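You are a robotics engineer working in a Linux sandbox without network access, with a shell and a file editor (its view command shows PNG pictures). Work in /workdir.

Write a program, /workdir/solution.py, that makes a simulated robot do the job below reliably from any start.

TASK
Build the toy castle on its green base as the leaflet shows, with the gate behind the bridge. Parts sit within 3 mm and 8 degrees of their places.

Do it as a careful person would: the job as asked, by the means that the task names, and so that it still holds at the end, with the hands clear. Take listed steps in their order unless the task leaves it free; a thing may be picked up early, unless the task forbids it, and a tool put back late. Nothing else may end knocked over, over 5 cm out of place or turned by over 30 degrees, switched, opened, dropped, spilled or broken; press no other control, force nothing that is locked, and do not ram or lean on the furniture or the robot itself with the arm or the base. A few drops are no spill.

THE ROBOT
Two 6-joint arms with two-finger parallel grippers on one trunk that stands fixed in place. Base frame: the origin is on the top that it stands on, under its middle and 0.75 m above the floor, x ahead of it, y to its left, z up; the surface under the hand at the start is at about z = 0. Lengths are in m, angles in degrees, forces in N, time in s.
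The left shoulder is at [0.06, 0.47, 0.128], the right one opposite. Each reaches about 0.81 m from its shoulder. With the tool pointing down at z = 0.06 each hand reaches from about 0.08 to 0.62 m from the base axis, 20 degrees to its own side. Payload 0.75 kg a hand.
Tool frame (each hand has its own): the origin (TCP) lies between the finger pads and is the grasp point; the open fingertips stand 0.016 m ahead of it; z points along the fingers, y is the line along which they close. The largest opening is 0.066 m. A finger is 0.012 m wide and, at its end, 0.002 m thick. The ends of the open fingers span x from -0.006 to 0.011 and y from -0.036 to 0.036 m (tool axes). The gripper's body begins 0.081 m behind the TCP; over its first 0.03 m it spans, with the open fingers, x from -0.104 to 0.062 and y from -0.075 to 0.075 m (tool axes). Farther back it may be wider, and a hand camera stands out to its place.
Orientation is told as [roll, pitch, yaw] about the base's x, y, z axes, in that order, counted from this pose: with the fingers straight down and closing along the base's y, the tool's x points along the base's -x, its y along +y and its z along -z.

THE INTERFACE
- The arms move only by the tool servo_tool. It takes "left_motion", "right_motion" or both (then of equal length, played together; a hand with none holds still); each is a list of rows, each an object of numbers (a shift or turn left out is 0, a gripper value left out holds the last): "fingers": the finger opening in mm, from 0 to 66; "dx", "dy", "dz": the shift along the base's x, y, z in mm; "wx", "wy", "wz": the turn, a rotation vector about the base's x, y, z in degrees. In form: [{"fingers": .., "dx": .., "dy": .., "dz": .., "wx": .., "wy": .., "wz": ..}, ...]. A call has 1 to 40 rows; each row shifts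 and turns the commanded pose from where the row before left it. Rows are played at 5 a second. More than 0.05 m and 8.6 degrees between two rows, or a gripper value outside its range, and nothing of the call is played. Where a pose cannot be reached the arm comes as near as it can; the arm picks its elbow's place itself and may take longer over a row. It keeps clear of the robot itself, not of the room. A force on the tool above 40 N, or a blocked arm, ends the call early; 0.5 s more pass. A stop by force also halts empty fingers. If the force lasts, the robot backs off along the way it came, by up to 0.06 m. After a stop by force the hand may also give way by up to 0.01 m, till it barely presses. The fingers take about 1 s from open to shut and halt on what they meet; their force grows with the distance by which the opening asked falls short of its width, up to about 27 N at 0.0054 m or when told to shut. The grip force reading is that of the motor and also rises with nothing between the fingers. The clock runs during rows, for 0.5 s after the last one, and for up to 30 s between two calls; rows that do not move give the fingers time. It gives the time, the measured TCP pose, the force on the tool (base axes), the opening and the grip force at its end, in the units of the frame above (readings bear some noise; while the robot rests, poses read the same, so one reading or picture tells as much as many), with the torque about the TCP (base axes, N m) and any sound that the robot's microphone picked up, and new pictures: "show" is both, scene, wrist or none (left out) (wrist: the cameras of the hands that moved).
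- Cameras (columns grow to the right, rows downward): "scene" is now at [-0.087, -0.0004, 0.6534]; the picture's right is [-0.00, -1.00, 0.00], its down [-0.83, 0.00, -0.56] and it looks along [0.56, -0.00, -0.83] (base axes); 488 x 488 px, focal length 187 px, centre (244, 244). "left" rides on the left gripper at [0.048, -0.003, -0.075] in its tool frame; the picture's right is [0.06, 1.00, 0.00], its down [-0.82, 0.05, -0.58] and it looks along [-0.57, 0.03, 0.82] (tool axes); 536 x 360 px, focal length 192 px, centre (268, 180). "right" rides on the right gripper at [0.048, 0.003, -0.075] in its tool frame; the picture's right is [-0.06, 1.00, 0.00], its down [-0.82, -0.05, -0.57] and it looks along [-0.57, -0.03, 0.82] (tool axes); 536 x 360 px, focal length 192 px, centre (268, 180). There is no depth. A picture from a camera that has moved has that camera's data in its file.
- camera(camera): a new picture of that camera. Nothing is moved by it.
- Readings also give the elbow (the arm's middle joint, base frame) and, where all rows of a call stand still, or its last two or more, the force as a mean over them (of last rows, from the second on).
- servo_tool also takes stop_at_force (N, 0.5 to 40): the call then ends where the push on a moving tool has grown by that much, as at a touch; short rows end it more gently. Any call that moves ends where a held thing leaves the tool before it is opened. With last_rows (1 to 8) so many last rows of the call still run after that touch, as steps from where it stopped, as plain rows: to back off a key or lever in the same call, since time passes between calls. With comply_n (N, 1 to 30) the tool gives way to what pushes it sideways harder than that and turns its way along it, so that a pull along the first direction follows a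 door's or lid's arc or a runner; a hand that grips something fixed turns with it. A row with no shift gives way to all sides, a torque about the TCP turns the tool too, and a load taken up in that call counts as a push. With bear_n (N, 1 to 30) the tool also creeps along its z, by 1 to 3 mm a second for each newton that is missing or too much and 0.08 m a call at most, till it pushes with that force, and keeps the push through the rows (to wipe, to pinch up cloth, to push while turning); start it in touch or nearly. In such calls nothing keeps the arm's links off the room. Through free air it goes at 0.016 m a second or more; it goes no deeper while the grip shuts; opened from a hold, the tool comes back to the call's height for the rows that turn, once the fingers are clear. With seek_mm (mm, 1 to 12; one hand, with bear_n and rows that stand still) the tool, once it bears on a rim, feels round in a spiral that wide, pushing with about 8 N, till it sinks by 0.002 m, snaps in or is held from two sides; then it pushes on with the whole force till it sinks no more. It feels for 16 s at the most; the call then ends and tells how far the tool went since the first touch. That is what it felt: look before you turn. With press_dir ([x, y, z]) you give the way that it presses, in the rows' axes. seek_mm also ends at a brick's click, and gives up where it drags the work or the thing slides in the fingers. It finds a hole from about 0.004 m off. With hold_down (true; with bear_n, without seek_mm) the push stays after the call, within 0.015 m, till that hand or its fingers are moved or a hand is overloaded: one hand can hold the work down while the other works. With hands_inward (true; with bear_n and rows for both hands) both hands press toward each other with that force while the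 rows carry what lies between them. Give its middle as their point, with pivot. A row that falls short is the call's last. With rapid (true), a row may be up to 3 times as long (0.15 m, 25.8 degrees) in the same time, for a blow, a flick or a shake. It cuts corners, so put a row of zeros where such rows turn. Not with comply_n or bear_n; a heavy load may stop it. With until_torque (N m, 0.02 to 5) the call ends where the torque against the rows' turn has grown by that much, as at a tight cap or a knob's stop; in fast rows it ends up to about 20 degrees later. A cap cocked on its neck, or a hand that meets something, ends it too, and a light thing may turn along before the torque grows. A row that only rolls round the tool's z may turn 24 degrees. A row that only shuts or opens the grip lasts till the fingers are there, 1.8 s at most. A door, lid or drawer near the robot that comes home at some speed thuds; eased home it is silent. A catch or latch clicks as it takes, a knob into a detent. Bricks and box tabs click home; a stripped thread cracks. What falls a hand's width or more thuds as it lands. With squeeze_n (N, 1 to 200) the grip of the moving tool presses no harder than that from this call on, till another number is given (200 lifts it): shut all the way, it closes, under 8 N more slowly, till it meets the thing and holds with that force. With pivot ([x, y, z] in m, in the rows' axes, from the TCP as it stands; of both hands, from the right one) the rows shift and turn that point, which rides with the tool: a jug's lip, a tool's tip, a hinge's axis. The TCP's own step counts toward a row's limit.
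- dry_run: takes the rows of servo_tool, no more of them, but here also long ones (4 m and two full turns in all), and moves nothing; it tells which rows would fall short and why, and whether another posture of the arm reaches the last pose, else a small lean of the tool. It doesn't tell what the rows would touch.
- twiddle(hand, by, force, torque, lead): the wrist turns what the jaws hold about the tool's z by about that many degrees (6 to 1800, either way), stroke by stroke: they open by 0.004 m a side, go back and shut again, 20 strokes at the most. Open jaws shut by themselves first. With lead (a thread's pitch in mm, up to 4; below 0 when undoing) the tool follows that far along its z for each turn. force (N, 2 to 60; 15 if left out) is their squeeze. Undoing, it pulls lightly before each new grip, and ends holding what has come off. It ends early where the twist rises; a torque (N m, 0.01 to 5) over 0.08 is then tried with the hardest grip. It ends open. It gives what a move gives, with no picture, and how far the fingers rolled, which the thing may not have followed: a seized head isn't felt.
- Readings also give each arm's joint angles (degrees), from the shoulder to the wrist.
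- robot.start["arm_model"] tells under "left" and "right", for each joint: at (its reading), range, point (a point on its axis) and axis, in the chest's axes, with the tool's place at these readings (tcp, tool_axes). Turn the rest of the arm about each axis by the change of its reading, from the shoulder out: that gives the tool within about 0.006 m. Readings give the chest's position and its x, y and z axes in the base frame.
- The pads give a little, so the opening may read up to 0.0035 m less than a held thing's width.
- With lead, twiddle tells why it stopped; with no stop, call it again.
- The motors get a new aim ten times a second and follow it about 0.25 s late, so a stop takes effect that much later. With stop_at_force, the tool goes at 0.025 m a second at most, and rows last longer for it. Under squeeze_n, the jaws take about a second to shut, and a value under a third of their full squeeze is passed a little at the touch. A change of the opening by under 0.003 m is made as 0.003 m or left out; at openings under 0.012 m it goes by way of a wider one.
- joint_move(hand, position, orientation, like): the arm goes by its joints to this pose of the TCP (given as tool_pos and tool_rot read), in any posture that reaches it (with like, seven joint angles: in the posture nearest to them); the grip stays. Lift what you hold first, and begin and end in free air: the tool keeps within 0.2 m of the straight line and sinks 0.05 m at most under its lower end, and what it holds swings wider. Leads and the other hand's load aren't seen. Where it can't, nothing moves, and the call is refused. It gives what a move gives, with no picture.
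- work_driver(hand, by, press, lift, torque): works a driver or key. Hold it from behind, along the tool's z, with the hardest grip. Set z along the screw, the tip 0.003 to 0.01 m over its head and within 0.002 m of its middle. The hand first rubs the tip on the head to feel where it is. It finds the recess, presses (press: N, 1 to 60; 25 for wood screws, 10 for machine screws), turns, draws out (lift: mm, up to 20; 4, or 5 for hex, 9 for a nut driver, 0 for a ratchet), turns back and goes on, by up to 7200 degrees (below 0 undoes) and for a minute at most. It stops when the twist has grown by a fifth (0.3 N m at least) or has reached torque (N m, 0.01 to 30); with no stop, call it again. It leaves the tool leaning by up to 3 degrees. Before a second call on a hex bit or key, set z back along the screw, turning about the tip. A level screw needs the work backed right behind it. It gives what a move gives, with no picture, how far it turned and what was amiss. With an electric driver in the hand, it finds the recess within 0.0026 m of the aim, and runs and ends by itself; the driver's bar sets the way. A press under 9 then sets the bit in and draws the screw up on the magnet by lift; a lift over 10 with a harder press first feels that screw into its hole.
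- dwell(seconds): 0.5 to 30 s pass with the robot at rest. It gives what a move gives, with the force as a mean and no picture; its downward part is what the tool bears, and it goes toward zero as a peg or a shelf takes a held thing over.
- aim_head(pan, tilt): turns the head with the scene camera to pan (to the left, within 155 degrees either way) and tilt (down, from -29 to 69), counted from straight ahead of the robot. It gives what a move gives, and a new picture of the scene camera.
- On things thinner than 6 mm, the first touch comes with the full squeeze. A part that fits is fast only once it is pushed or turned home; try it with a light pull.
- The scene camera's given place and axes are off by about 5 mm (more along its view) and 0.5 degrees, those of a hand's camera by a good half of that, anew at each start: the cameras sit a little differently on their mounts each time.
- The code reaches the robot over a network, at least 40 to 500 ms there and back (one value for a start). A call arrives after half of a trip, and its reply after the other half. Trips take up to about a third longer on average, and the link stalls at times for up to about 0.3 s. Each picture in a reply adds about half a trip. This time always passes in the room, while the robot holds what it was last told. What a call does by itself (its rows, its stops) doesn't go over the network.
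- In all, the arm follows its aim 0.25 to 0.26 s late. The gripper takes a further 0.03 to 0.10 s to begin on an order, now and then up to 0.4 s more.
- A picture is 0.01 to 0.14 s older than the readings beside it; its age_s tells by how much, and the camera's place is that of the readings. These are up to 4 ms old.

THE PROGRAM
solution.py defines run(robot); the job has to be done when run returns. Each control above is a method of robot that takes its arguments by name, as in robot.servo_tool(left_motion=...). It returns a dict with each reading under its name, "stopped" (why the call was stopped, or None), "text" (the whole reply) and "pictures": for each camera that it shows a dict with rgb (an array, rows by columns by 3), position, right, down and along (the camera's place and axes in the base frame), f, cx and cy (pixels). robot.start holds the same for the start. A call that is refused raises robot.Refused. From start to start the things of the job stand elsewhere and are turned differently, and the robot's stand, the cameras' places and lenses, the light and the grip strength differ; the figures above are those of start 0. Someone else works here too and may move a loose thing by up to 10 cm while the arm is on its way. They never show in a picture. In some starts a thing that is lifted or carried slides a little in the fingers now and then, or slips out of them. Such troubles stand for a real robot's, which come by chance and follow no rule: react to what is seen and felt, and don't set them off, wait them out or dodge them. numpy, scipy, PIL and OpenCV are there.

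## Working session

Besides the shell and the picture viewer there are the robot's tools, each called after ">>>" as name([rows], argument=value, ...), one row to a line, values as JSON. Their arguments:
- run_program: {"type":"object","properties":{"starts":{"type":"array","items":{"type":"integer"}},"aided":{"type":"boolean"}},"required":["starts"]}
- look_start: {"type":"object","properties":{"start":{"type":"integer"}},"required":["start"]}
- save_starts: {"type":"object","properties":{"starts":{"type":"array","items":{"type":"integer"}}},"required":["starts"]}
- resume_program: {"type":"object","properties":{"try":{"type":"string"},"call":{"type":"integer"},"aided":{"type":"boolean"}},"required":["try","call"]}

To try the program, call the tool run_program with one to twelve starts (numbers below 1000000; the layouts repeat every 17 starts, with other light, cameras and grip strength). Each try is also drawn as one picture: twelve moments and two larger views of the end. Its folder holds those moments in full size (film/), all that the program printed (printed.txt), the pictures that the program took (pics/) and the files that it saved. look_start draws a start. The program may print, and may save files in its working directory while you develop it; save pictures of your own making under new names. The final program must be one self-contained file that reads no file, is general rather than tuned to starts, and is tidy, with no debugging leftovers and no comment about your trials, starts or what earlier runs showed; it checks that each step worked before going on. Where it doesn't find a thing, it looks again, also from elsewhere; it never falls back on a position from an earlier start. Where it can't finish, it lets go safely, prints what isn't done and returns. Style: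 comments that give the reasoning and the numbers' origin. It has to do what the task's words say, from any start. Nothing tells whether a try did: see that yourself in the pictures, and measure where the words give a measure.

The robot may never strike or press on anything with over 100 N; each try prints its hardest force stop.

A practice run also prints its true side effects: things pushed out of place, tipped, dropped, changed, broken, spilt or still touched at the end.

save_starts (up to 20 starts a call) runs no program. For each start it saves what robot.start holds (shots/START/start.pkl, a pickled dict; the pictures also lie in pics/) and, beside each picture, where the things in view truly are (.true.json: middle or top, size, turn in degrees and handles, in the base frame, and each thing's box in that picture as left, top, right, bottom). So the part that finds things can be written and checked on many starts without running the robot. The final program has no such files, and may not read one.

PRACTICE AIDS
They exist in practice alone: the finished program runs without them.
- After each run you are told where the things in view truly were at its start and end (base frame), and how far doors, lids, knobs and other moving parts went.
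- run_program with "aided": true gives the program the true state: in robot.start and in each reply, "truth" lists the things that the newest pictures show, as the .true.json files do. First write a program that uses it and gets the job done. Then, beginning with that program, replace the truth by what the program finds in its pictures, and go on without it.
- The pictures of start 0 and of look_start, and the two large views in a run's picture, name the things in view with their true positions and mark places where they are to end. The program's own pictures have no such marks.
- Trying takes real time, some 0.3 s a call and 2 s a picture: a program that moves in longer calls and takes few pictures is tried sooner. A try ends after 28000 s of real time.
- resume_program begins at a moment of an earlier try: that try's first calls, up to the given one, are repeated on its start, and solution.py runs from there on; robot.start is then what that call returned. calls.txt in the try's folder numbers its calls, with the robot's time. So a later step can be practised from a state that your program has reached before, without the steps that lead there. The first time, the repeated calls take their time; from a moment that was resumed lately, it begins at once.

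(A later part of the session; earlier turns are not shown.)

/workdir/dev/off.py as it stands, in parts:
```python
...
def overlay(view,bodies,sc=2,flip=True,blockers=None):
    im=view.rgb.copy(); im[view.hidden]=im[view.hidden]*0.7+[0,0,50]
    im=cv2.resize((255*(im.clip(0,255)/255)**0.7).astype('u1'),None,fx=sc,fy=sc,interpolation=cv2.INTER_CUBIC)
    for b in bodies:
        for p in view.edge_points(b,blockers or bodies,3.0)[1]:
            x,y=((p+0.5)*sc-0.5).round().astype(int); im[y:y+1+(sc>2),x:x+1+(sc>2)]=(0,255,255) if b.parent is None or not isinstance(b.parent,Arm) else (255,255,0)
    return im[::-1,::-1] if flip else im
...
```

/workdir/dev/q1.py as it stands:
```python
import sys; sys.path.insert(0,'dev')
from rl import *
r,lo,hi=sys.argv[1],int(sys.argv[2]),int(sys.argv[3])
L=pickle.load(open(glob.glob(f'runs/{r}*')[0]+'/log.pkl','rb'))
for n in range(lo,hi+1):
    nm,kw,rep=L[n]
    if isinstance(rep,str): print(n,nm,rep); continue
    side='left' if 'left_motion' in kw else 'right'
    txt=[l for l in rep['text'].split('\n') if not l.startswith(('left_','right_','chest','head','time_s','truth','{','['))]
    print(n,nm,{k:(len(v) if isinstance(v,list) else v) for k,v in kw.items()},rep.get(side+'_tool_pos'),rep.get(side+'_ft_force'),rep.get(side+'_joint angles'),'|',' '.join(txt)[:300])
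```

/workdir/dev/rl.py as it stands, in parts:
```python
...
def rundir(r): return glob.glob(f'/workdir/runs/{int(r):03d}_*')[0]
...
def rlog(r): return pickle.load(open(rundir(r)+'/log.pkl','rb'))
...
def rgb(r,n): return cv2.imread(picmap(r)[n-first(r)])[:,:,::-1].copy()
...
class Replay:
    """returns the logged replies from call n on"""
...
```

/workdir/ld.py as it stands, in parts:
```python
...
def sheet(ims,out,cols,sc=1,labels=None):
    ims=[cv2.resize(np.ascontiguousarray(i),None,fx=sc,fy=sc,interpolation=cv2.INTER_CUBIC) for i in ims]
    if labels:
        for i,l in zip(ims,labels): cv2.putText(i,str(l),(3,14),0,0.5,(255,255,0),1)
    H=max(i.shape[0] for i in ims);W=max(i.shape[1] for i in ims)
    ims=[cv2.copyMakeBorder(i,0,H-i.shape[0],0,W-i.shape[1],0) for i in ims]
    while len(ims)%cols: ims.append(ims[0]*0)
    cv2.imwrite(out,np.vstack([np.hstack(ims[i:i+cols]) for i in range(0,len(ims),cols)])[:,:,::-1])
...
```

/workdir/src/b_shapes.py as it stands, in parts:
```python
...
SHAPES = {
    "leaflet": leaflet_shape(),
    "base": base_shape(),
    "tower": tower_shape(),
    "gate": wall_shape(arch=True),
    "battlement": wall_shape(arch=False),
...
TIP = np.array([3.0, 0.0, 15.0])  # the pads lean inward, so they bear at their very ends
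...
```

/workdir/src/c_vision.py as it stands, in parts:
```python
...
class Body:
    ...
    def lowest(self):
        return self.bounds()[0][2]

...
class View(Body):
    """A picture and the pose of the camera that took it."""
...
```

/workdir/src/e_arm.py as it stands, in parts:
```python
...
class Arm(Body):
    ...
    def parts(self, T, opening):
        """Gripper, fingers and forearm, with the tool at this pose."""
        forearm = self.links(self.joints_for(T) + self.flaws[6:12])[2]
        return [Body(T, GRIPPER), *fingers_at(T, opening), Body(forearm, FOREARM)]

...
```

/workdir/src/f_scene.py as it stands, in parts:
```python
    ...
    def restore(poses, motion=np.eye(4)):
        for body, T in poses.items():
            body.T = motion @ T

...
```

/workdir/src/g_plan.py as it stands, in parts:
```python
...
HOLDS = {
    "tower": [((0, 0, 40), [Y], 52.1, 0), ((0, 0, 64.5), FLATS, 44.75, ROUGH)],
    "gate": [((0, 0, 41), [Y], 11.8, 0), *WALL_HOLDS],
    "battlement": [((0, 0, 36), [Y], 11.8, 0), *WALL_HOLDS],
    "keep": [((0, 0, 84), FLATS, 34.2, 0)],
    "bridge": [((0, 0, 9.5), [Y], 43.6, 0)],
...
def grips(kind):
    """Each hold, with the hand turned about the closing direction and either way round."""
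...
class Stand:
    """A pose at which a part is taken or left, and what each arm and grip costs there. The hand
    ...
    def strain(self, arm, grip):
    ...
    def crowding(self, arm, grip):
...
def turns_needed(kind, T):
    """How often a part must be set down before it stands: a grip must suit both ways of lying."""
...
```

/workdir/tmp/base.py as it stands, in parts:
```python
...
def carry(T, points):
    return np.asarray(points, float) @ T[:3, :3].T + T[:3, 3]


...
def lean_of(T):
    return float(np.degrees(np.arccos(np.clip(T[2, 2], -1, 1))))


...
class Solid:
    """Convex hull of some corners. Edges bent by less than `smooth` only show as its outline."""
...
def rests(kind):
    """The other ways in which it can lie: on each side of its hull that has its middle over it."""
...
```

```bash
cd /workdir && sed -n 391,430p runs/015_start9/trace.txt | cut -c1-230; sed -n 179,202p runs/015_start3/trace.txt | cut -c1-230
```

```text
 585  857.9 MOVE roof right direct cost 0.2 from [ 323.24 -330.61   -0.  ] to [273.67 -55.27 118.87] pitch [22.45  0.01] grip cost 0
 590  865.7  look right moved [ 0.23 -1.12  0.32 -0.16  0.05  0.07] base:0.75/147(0.4 3.3 -0.0 | -0.3) keep:0.72/123 towe:0.73/97 turr:0.81/214 flag:0.79/52 roof:0.72/501
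 590  865.7   tint 0.9803548177083333
 593  868.7  look right moved [-0.31  0.64 -0.48  0.03  0.03 -0.08] keep:0.68/212 towe:0.84/153 turr:0.89/341 roof:0.67/816
 593  868.7   tint 0.9400032552083334
 594  870.5    settle [ 1.35  1.08  0.25  0.19 -0.06  0.04] drag [ 0.04  0.13  0.21  0.1  -0.05  0.12] [0.04 0.07 0.14 0.23 0.07 0.01]
 595  872.0    settle [ 0.33  0.69  0.25  0.11 -0.11 -0.06] drag [ 0.05  0.13  0.21  0.12 -0.06  0.12] [0.07 0.05 0.14 0.3  0.02 0.01]
 595  872.0  grasp error [ 0.33  0.69  0.25  0.11 -0.11 -0.06] (-0.0 1.9 -0.0 | -0.2)
 596  873.8  closed 51.9 50.3 18.6
 597  875.9 TROUBLE stopped in row 6 (right hand): the held thing left the tool; the commanded pose is now the measured one
 602  880.4  look right moved [-0.22  0.54 -0.34 -0.05  0.01  0.05] towe:0.84/72 turr:0.78/200 roof*:0.20/734(-5.6 11.8 29.3 | 2.1)
 602  880.4  look right moved [-0.22  0.54 -0.34 -0.05  0.01  0.04] towe:0.79/80 turr:0.78/200
 602  880.4 TROUBLE the roof is not in the fingers as it was
 607  885.3  look right moved [ 0.08  0.    0.01  0.01 -0.01  0.03] towe:0.84/72 turr:0.83/197 roof*:0.16/724(-6.3 12.5 28.8 | 2.5)
 607  885.3  look right moved [ 0.09  0.01  0.01  0.01 -0.02  0.03] towe:0.83/78 turr:0.83/195
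 607  885.3 TROUBLE the roof is not in the fingers as it was
 612  890.3  look right moved [ 0.28 -0.26  0.13  0.02 -0.03  0.03] towe:0.80/86 turr:0.81/211 roof*:0.16/703(-4.7 11.5 25.4 | 3.0)
 612  890.3  look right moved [ 0.28 -0.21  0.12  0.02 -0.04  0.03] towe:0.82/83 turr:0.81/211
 612  890.3 TROUBLE the roof is not in the fingers as it was
 617  895.2  look right moved [ 0.56 -1.11 -0.07 -0.07  0.08  0.06] base:0.80/104(0.7 2.1 -0.0 | -0.2) towe:0.74/97 turr:0.87/215 roof*:0.71/640(1.4 -0.6 0.2 | -0.8)
 619  897.4  look right moved [ 0.11 -0.63  0.08  0.01  0.05 -0.02] base:0.79/93(0.7 2.3 -0.0 | -0.3) turr:0.82/106 roof*:0.67/605(1.6 -1.6 0.6 | 0.2)
 619  897.4  hover error [ 1.41  8.55  3.36  1.38  0.55 -0.19]
 620  899.1    settle [-1.01  2.44  3.95  0.25 -0.27 -0.09] drag [-1.38  0.43  0.58 -1.15 -0.95 -0.17] [ 0.36  1.13  0.65  0.08  0.06 -0.04]
 621  900.6    settle [ 0.12  3.19  3.14  0.46 -0.24  0.06] drag [-1.35  0.26  0.52 -1.1  -0.93 -0.16] [0.53 1.1  0.59 0.3  0.15 0.  ]
 622  902.0    settle [ 0.12  3.28  2.22  0.4  -0.16 -0.  ] drag [-1.31  0.16  0.44 -1.06 -0.92 -0.14] [0.71 1.08 0.58 0.52 0.19 0.08]
 623  903.5    settle [-0.19  2.71  2.1   0.3  -0.01 -0.02] drag [-1.28  0.07  0.36 -1.03 -0.9  -0.12] [0.87 1.06 0.56 0.68 0.29 0.19]
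 624  905.0    settle [ 0.09  0.29  1.03  0.14  0.2  -0.09] drag [-1.28  0.07  0.27 -1.01 -0.87 -0.11] [0.84 1.06 0.54 0.75 0.46 0.23]
 625  905.0  look right moved [-0.28 -0.94  0.12  0.    0.07 -0.05] base:0.79/90(0.6 2.5 -0.0 | -0.2) turr:0.80/123 roof*:0.68/614(1.7 -0.5 1.3 | 0.2)
 625  905.0  hover error [ 0.26  0.5   1.67  0.06  1.48 -0.16]
 626  907.0    settle [-0.64  2.91  4.18  0.34 -0.62  0.65] drag [-1.05  0.    0.23 -0.97 -0.85 -0.13] [0.88 0.72 0.54 0.8  0.56 0.12]
 627  908.4    settle [ 0.5  -0.02 -0.25  0.18  0.18 -0.33] drag [-1.06  0.08  0.21 -0.94 -0.85 -0.11] [0.8  0.73 0.53 0.92 0.57 0.13]
 627  908.4  entry error [ 0.25  0.18 -0.27  0.18  0.18 -0.33]
 628  910.0  down to 0 left [-3.35  1.28 -0.3  -0.6  -0.07  1.74]
 629  910.0  look right moved [-0.02  1.71 -0.6  -0.02 -0.02  0.06] base:0.82/87(0.7 2.1 -0.0 | -0.2) turr:0.82/223 roof*:0.69/580(0.7 0.8 -0.4 | -0.1)
 629  910.0  is at 0 [ 2.72 -0.24 -0.38 -1.08 -0.33 -1.1 ]
 633  914.2  look right moved [-0.35 -0.92  0.66  0.01 -0.07 -0.16] base:0.79/116(0.7 2.4 -0.0 | -0.0) towe:0.76/98 turr:0.78/203 roof:0.73/591(0.2 0.0 -0.0 | -0.2)
 637  920.6 base [320.05  16.56  -0.01] -2.770128539140096 (1.1 2.6 -0.0 | -0.8)
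 640  922.6 MOVE roof right direct cost 0.2 from [ 332.19 -340.99   -0.01] to [273.95 -56.23 118.87] pitch [14.95  0.01] grip cost 0
 645  930.4  look right moved [-0.47 -0.53  0.38 -0.01 -0.11 -0.06] base:0.77/143(1.1 2.9 -0.0 | -0.5) keep:0.70/151 towe:0.82/106 turr:0.84/237 flag:0.75/45 roof:0.74/512
 645  930.4   tint 0.9915234375
 242  391.4 MOVE battlement right detour cost 8.9 from [ 210.25 -439.53   -0.  ] to [ 150. -180.    0.] pitch [  7.21 -16.  ] grip cost 5
 246  399.0  look right moved [-0.3  -3.29 -0.19  0.23  0.13  0.1 ] batt:0.73/496 roof:0.78/234
 248  401.3  look right moved [-0.2  -0.2  -0.52  0.21  0.1  -0.03] batt:0.75/615 roof:0.86/202
 248  401.3   tint 0.8592952473958333
 250  403.9  look right moved [-0.52 -0.01 -0.86  0.15  0.02  0.06] batt:0.77/871 roof:0.97/100
 250  403.9   tint 0.7274468994140625
 251  405.7    settle [-0.55 -0.05 -0.25 -0.14  0.04 -0.24] drag [ 0.24  0.12  0.28  0.26 -0.02  0.62] [ 0.24 -0.32  0.44 -0.03 -0.16  0.24]
 251  405.7  grasp error [-0.55 -0.05 -0.25 -0.14  0.04 -0.24] (10.2 -6.9 -0.0 | 0.1)
 252  407.8  closed 11.1 11.8 18.2
 258  418.3  look right moved [-0.65 -1.02 -0.22 -0.07  0.03  0.06] base:0.89/136(8.3 -3.5 0.0 | -0.1) batt*:0.21/722(12.2 -7.2 0.8 | 1.0)
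 258  418.3  look right moved [-0.65 -1.02 -0.22 -0.07  0.03  0.06] base:0.89/136(8.3 -3.5 0.0 | -0.1)
 258  418.3 TROUBLE the battlement is not in the fingers as it was
 264  425.6  look right moved [ 0.58  0.33  2.15 -0.07 -0.16 -0.21] base:0.86/552(8.2 -3.5 0.0 | -0.1) towe:0.81/213 batt*:0.80/605(2.5 -13.5 4.1 | 0.3)
 267  430.1  look right moved [ 0.48  1.38 -0.83  0.05  0.19 -0.01] base:0.86/455(8.1 -3.7 0.0 | -0.2) batt*:0.83/597(9.0 -4.5 -0.1 | 0.1)
 267  430.1  hover error [ 0.01 -0.51  2.14  0.03 -0.04 -0.09]
 268  432.1    settle [ 0.15 -0.58  0.83 -0.08  0.06 -0.1 ] drag [ 0.22 -0.06  0.42  0.27 -0.11  0.34] [ 0.04 -0.25  0.32 -0.01 -0.06 -0.  ]
 268  432.1  entry error [ 0.08 -0.66  0.82 -0.08  0.06 -0.1 ]
 269  433.6  down to 0 left [ 0.19  0.11 -0.07 -0.06 -0.06  0.12]
 270  433.6  look right moved [ 0.15  0.4  -0.51  0.09  0.12  0.02] base:0.86/459(7.9 -3.8 0.0 | -0.2) batt*:0.82/605(9.0 -4.0 -0.6 | -0.0)
 270  433.6  is at 0 [ 0.02  0.03 -0.55  0.18  0.02 -0.05]
 273  437.6  look right moved [ 0.65  0.29 -0.96  0.04 -0.28  0.18] base:0.75/442(7.9 -3.9 0.0 | -0.2) towe:0.76/136 towe:0.83/395 batt:0.79/500(9.7 -4.5 -0.0 | 0.2)
 277  446.8 base [329.29   6.06   0.03] -3.2391676614577567 (8.3 -2.9 0.0 | -0.2)
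 280  449.4 MOVE battlement right detour cost 2.4 from [ 152.69 -177.45   -0.01] to [ 150. -180.    0.] pitch [ 7.5 -0. ] grip cost 0
 285  460.6  look right moved [ 0.16  0.79 -0.64  0.    0.06  0.02] base:0.78/414(7.7 -3.9 0.0 | -0.2) towe:0.94/103 towe:0.80/410 batt:0.80/468
```

```bash
cd /workdir && cat ld.py | head -40; python dev/q1.py 015_start9 595 622 | cut -c1-250
```

```text
import pickle,numpy as np,cv2
def load(run):
    L=pickle.load(open(f'/workdir/runs/{run}/log.pkl','rb')); last={}; out=[]
    for t,c,r in L:
        last={**last,'pictures':{},**r}; out.append((t,c,last))
    return out
def pics(L,tag=None):
    out=[]
    for i,(t,c,r) in enumerate(L):
        for cam,p in (r.get('pictures') or {}).items():
            if tag is None or t==tag or (tag.endswith('*') and t.startswith(tag[:-1])): out.append((i,t,cam,p,r))
    return out
def sheet(ims,out,cols,sc=1,labels=None):
    ims=[cv2.resize(np.ascontiguousarray(i),None,fx=sc,fy=sc,interpolation=cv2.INTER_CUBIC) for i in ims]
    if labels:
        for i,l in zip(ims,labels): cv2.putText(i,str(l),(3,14),0,0.5,(255,255,0),1)
    H=max(i.shape[0] for i in ims);W=max(i.shape[1] for i in ims)
    ims=[cv2.copyMakeBorder(i,0,H-i.shape[0],0,W-i.shape[1],0) for i in ims]
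    while len(ims)%cols: ims.append(ims[0]*0)
    cv2.imwrite(out,np.vstack([np.hstack(ims[i:i+cols]) for i in range(0,len(ims),cols)])[:,:,::-1])
def grid(im,x0,y0,x1,y1,sc,ga=1.0,step=20):
    """upright crop with pixel grid (upright coords: u'=536-u, v'=360-v; pixel edges at integers)"""
    c=(255*(im[::-1,::-1][y0:y1,x0:x1]/255.)**ga).astype('u1')
    c=cv2.resize(c,None,fx=sc,fy=sc,interpolation=cv2.INTER_CUBIC)
    for x in range(-(-x0//step)*step,x1,step):
        cv2.putText(c,str(x),(int((x-x0)*sc)-10,10),0,0.35,(255,255,0),1)
        for y in range(-(-y0//step)*step,y1,step): cv2.circle(c,(int((x-x0)*sc),int((y-y0)*sc)),1,(0,255,255),-1)
    for y in range(-(-y0//step)*step,y1,step): cv2.putText(c,str(y),(0,int((y-y0)*sc)+4),0,0.35,(255,255,0),1)
    return c
595 servo_tool {'right_motion': 4} [0.321, -0.3358, 0.0426] [-1.1, -0.4, -0.4] [14.3, 5.3, 0.0, 124.7, 22.0, 61.3, -122.6] | right joints allow a turn about the tool's z of: [290.0, -50.0]
596 servo_tool {'right_motion': 3, 'squeeze_n': 20.0} [0.3213, -0.3357, 0.0428] [-0.7, -0.4, 0.5] [14.3, 5.3, 0.0, 124.7, 22.0, 61.3, -122.6] | right joints allow a turn about the tool's z of: [290.0, -50.0]
597 servo_tool {'right_motion': 7} [0.3208, -0.3365, 0.072] [-0.1, -0.3, -0.1] [14.3, 1.4, 0.0, 122.7, 20.7, 66.4, -120.1] | right joints allow a turn about the tool's z of: [290.0, -50.0] stopped in row 6 (right hand): the held thing left the tool; 
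598 joint_move {'hand': 'left', 'position': 3, 'orientation': 3, 'like': 7} [0.3208, -0.3365, 0.072] [-0.9, 0.6, -0.9] [14.3, 1.4, 0.0, 122.7, 20.7, 66.4, -120.1] | 
599 joint_move {'hand': 'right', 'position': 3, 'orientation': 3, 'like': 7} [0.3208, -0.3365, 0.072] [0.0, 0.0, 0.0] [14.3, 1.4, 0.0, 122.7, 20.7, 66.4, -120.1] | 
600 servo_tool {'right_motion': 3, 'squeeze_n': 20.0} [0.3208, -0.3365, 0.072] [0.5, 0.1, -0.1] [14.3, 1.4, 0.0, 122.7, 20.7, 66.4, -120.1] | right joints allow a turn about the tool's z of: [290.0, -50.0]
601 servo_tool {'right_motion': 4} [0.3291, -0.3379, 0.0717] [-4.8, 0.3, 19.3] [13.1, 2.4, 0.0, 121.6, 21.7, 66.3, -121.8] | right joints allow a turn about the tool's z of: [290.0, -50.0]
602 camera {'camera': 'right'} None None None | taken
603 joint_move {'hand': 'left', 'position': 3, 'orientation': 3, 'like': 7} [0.3291, -0.3379, 0.0717] [-5.0, 0.7, 17.7] [13.1, 2.4, 0.0, 121.6, 21.7, 66.3, -121.8] | 
604 joint_move {'hand': 'right', 'position': 3, 'orientation': 3, 'like': 7} [0.3291, -0.338, 0.0718] [-3.5, -0.5, 4.7] [13.1, 2.4, 0.0, 121.6, 21.7, 66.4, -121.8] | 
605 servo_tool {'right_motion': 3, 'squeeze_n': 20.0} [0.3292, -0.338, 0.0718] [-1.8, 0.4, 2.5] [13.1, 2.4, 0.0, 121.6, 21.7, 66.4, -121.8] | right joints allow a turn about the tool's z of: [290.0, -50.0]
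606 servo_tool {'right_motion': 4} [0.3293, -0.338, 0.0714] [-4.9, 0.6, 26.4] [13.1, 2.5, 0.0, 121.6, 21.7, 66.3, -121.8] | right joints allow a turn about the tool's z of: [290.0, -50.0]
607 camera {'camera': 'right'} None None None | taken
608 joint_move {'hand': 'left', 'position': 3, 'orientation': 3, 'like': 7} [0.3294, -0.338, 0.0714] [-2.9, 1.5, 24.6] [13.1, 2.5, 0.0, 121.6, 21.7, 66.3, -121.8] | 
609 joint_move {'hand': 'right', 'position': 3, 'orientation': 3, 'like': 7} [0.3295, -0.3381, 0.0714] [-4.0, 0.0, 12.4] [13.1, 2.5, 0.0, 121.6, 21.7, 66.3, -121.8] | 
610 servo_tool {'right_motion': 3, 'squeeze_n': 20.0} [0.3295, -0.3381, 0.0714] [-3.6, 0.4, 11.0] [13.1, 2.5, 0.0, 121.6, 21.7, 66.3, -121.7] | right joints allow a turn about the tool's z of: [290.0, -50.0]
611 servo_tool {'right_motion': 4} [0.3299, -0.3385, 0.0698] [-6.1, 3.0, 28.1] [13.0, 2.6, 0.0, 121.7, 21.6, 66.0, -122.2] | right joints allow a turn about the tool's z of: [290.0, -50.0]
612 camera {'camera': 'right'} None None None | taken
613 joint_move {'hand': 'left', 'position': 3, 'orientation': 3, 'like': 7} [0.33, -0.3386, 0.0698] [-5.3, 3.2, 25.3] [13.0, 2.6, 0.0, 121.7, 21.6, 66.0, -122.3] | 
614 joint_move {'hand': 'right', 'position': 3, 'orientation': 3, 'like': 7} [0.33, -0.3386, 0.0698] [-2.1, 0.9, 16.4] [13.0, 2.6, 0.0, 121.7, 21.6, 66.0, -122.3] | 
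615 servo_tool {'right_motion': 3, 'squeeze_n': 20.0} [0.33, -0.3387, 0.0698] [-2.5, 2.8, 14.5] [13.0, 2.6, 0.0, 121.7, 21.6, 65.9, -122.3] | right joints allow a turn about the tool's z of: [290.0, -50.0]
616 servo_tool {'right_motion': 4} [0.3301, -0.3391, 0.0693] [-4.7, 3.8, 28.8] [12.9, 2.7, 0.0, 121.7, 21.6, 65.9, -122.5] | right joints allow a turn about the tool's z of: [290.0, -50.0]
617 camera {'camera': 'right'} None None None | taken
618 servo_tool {'right_motion': 5} [0.321, -0.3424, 0.0697] [-4.4, -2.3, 12.6] [13.1, 1.8, 0.0, 122.8, 20.8, 66.8, -124.5] | right joints allow a turn about the tool's z of: [300.0, -50.0]
619 camera {'camera': 'right'} None None None | taken
620 servo_tool {'right_motion': 4} [0.3232, -0.3384, 0.0695] [0.3, 0.9, 10.4] [12.9, 2.9, 0.0, 121.8, 22.1, 67.6, -125.0] | right joints allow a turn about the tool's z of: [300.0, -50.0]
621 servo_tool {'right_motion': 4} [0.3221, -0.3392, 0.0703] [-1.5, -0.3, 2.4] [12.9, 2.5, 0.0, 122.1, 21.9, 67.6, -124.6] | right joints allow a turn about the tool's z of: [300.0, -50.0]
622 servo_tool {'right_motion': 4} [0.3221, -0.3393, 0.0712] [-0.8, -0.6, 0.9] [12.9, 2.4, 0.0, 122.1, 21.8, 67.7, -124.7] | right joints allow a turn about the tool's z of: [300.0, -50.0]
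```

```bash
cd /workdir && sed -i "s#def rundir(r): .*#def rundir(r): return glob.glob(f'/workdir/runs/{r}*' if isinstance(r,str) else f'/workdir/runs/{int(r):03d}_*')[0]#" dev/rl.py && cat > dev/q8.py <<'E'
from off import *
from rl import *
r='015_start1'
print(sorted(os.listdir(rundir(r)+'/snaps')))
J=restore(rundir(r)+'/snaps/0155.pkl',Replay(r,155)); S=J.scene
part=[p for p in S.parts if lean_of(p.T)>20][0]
print(part.T, turns_needed('tower',part.T),[ (turns_needed('tower',T),T[2,:3].round(2)) for T in rests('tower')])
st=Stand(S,part,part.T); a=S.arms[0]
for g in grips('tower'):
    if st.strain(a,g)<np.inf:
        T=part.T@g.T; B=a.parts(T,g.opening)
        print(carry(g.T,TIP).round(),g.T[:3,1].round(1),'down now %.2f upright %.2f'%(T[2,2],g.T[2,2]),'strain %.1f crowd %.1f'%(st.strain(a,g),st.crowding(a,g)),np.round([b.lowest() for b in B]))
v=View({**rlog(r)[155][2]['pictures']['left'],'rgb':rgb(r,155)},a.T@a.mount)
ld.sheet([overlay(v,[S.base,*S.parts])],'tmp/a.png',1)
E
python dev/q8.py
```

```text
['0054.pkl', '0087.pkl', '0127.pkl', '0155.pkl', '0161.pkl', '0164.pkl', '0167.pkl', '0170.pkl', '0173.pkl']
[[  0.91   0.01   0.41 252.81]
 [ -0.41  -0.01   0.91 191.29]
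 [  0.01  -1.    -0.    26.25]
 [  0.     0.     0.     1.  ]] 2 [(2, array([-0., -1.,  0.])), (2, array([0., 1., 0.])), (1, array([ 0.87, -0.5 , -0.  ])), (1, array([ 0.87,  0.5 , -0.  ])), (1, array([-0.87, -0.5 , -0.  ])), (1, array([-0.87,  0.5 , -0.  ])), (1, array([-1.,  0.,  0.])), (2, array([-0.,  0., -1.])), (2, array([-0.67, -0.38, -0.64])), (2, array([-0.67,  0.38, -0.64]))]
```

View /workdir/tmp/a.png

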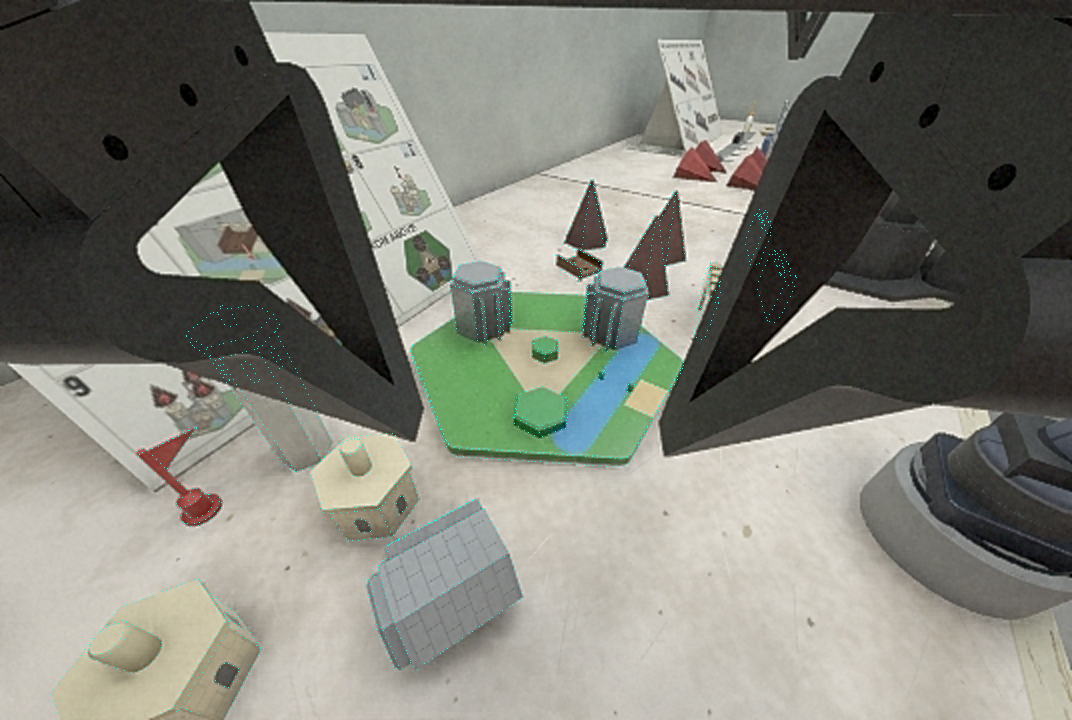

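```bash
cd /workdir && cat > dev/g1.py <<'E'
from off import *
for kind in HOLDS:
    sh=SHAPES[kind]; hull=Solid(sh.corners); m=sh.inside.mean(0)
    print(kind,len(grips(kind)),'com',m.round())
    for T in rests(kind):
        c=carry(T,sh.corners); foot=c[c[:,2]<0.3][:,:2]; mm=carry(T,m)
        try: e=-(ConvexHull(foot).equations@[*mm[:2],1]).max()
        except Exception: e=0
        print('   up in part frame',T[2,:3].round(2),'h %.0f tip angle %.0f'%(mm[2],np.degrees(np.arctan2(e,mm[2]))),turns_needed(kind,T))
E
python dev/g1.py
```

```text
tower 150 com [ 1.  0. 33.]
   up in part frame [-0. -1.  0.] h 26 tip angle 29 2
   up in part frame [0. 1. 0.] h 26 tip angle 29 2
   up in part frame [ 0.87 -0.5  -0.  ] h 26 tip angle 29 1
   up in part frame [ 0.87  0.5  -0.  ] h 27 tip angle 29 1
   up in part frame [-0.87 -0.5  -0.  ] h 32 tip angle 16 1
   up in part frame [-0.87  0.5  -0.  ] h 32 tip angle 16 1
   up in part frame [-1.  0.  0.] h 33 tip angle 14 1
   up in part frame [-0.  0. -1.] h 37 tip angle 28 2
   up in part frame [-0.67 -0.38 -0.64] h 39 tip angle 5 2
   up in part frame [-0.67  0.38 -0.64] h 39 tip angle 5 2
gate 582 com [ 1. -0. 30.]
   up in part frame [0. 1. 0.] h 6 tip angle 78 2
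   up in part frame [-0.  0. -1.] h 28 tip angle 12 2
   up in part frame [-1.  0.  0.] h 46 tip angle 7 1
battlement 574 com [ 1. -0. 27.]
   up in part frame [0. 1. 0.] h 6 tip angle 78 2
   up in part frame [-0.  0. -1.] h 31 tip angle 11 2
   up in part frame [-1.  0.  0.] h 46 tip angle 7 1
keep 228 com [ 0.  0. 64.]
   up in part frame [-0.87 -0.5   0.03] h 19 tip angle 30 2
   up in part frame [-0.  0. -1.] h 76 tip angle 1 2
bridge 96 com [ 0. -0.  5.]
   up in part frame [-0.  0. -1.] h 12 tip angle 60 2
   up in part frame [0. 1. 0.] h 22 tip angle 13 2
   up in part frame [-1.  0.  0.] h 28 tip angle 10 1
turret 288 com [ 0.  0. 23.]
   up in part frame [-0.   -1.    0.05] h 27 tip angle 30 1
   up in part frame [-0.   -0.73 -0.68] h 35 tip angle 5 2
   up in part frame [-0.  0. -1.] h 46 tip angle 6 2
flag 168 com [ 1.  0. 15.]
   up in part frame [-0.11 -0.98 -0.14] h 10 tip angle 12 2
   up in part frame [ 0.19 -0.97 -0.13] h 10 tip angle 7 2
   up in part frame [-0.11  0.98 -0.14] h 10 tip angle 12 2
   up in part frame [ 0.55 -0.82 -0.13] h 10 tip angle 7 2
   up in part frame [ 0.19  0.97 -0.13] h 10 tip angle 7 2
   up in part frame [ 0.82 -0.55 -0.13] h 10 tip angle 8 2
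   up in part frame [ 0.55  0.82 -0.13] h 10 tip angle 8 2
   up in part frame [ 0.97 -0.19 -0.13] h 10 tip angle 9 2
   up in part frame [ 0.82  0.55 -0.13] h 10 tip angle 9 2
   up in part frame [ 0.97  0.19 -0.13] h 10 tip angle 10 2
   up in part frame [-0.94 -0.19  0.3 ] h 15 tip angle 3 1
   up in part frame [-0.94  0.19  0.3 ] h 15 tip angle 5 1
   up in part frame [-0.39  0.   -0.92] h 51 tip angle 1 2
   up in part frame [-0.  0. -1.] h 55 tip angle 2 2
roof 126 com [ 0.  1. 26.]
   up in part frame [-0.   -0.95 -0.32] h 25 tip angle 29 2
   up in part frame [-0.  0. -1.] h 73 tip angle 1 2
```

```bash
cd /workdir; ls; wc -l src/*.py; cat build.py
```

```text
build.py
dev
ld.py
mont.py
old
pics
runs
shots
show.py
solution.py
src
start0
tab.py
tmp
  211 src/a_geom.py
  153 src/b_shapes.py
  325 src/c_vision.py
  117 src/d_search.py
  255 src/e_arm.py
  192 src/f_scene.py
  252 src/g_plan.py
  394 src/h_job.py
   79 src/z_dev.py
 1978 total
"""build.py [final]: concatenate src/*.py into solution.py"""
import glob,re,sys
final='final' in sys.argv
out=[]
for f in sorted(glob.glob('/workdir/src/*.py')):
    if final and f.endswith('_dev.py'): continue
    for l in open(f).read().rstrip('\n').split('\n'):
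        if re.match(r'from [a-z]_\w+ import \*\s+#DEV',l): continue
        if final and l.endswith('#DEV'): continue
        out.append(l)
    out+=['','']
s=re.sub(r'\n{4,}','\n\n\n','\n'.join(out)).rstrip('\n')+'\n'
open('/workdir/solution.py' if len(sys.argv)<3 else sys.argv[2],'w').write(s)
compile(s,'solution.py','exec'); print(len(s.split('\n')),'lines')
```

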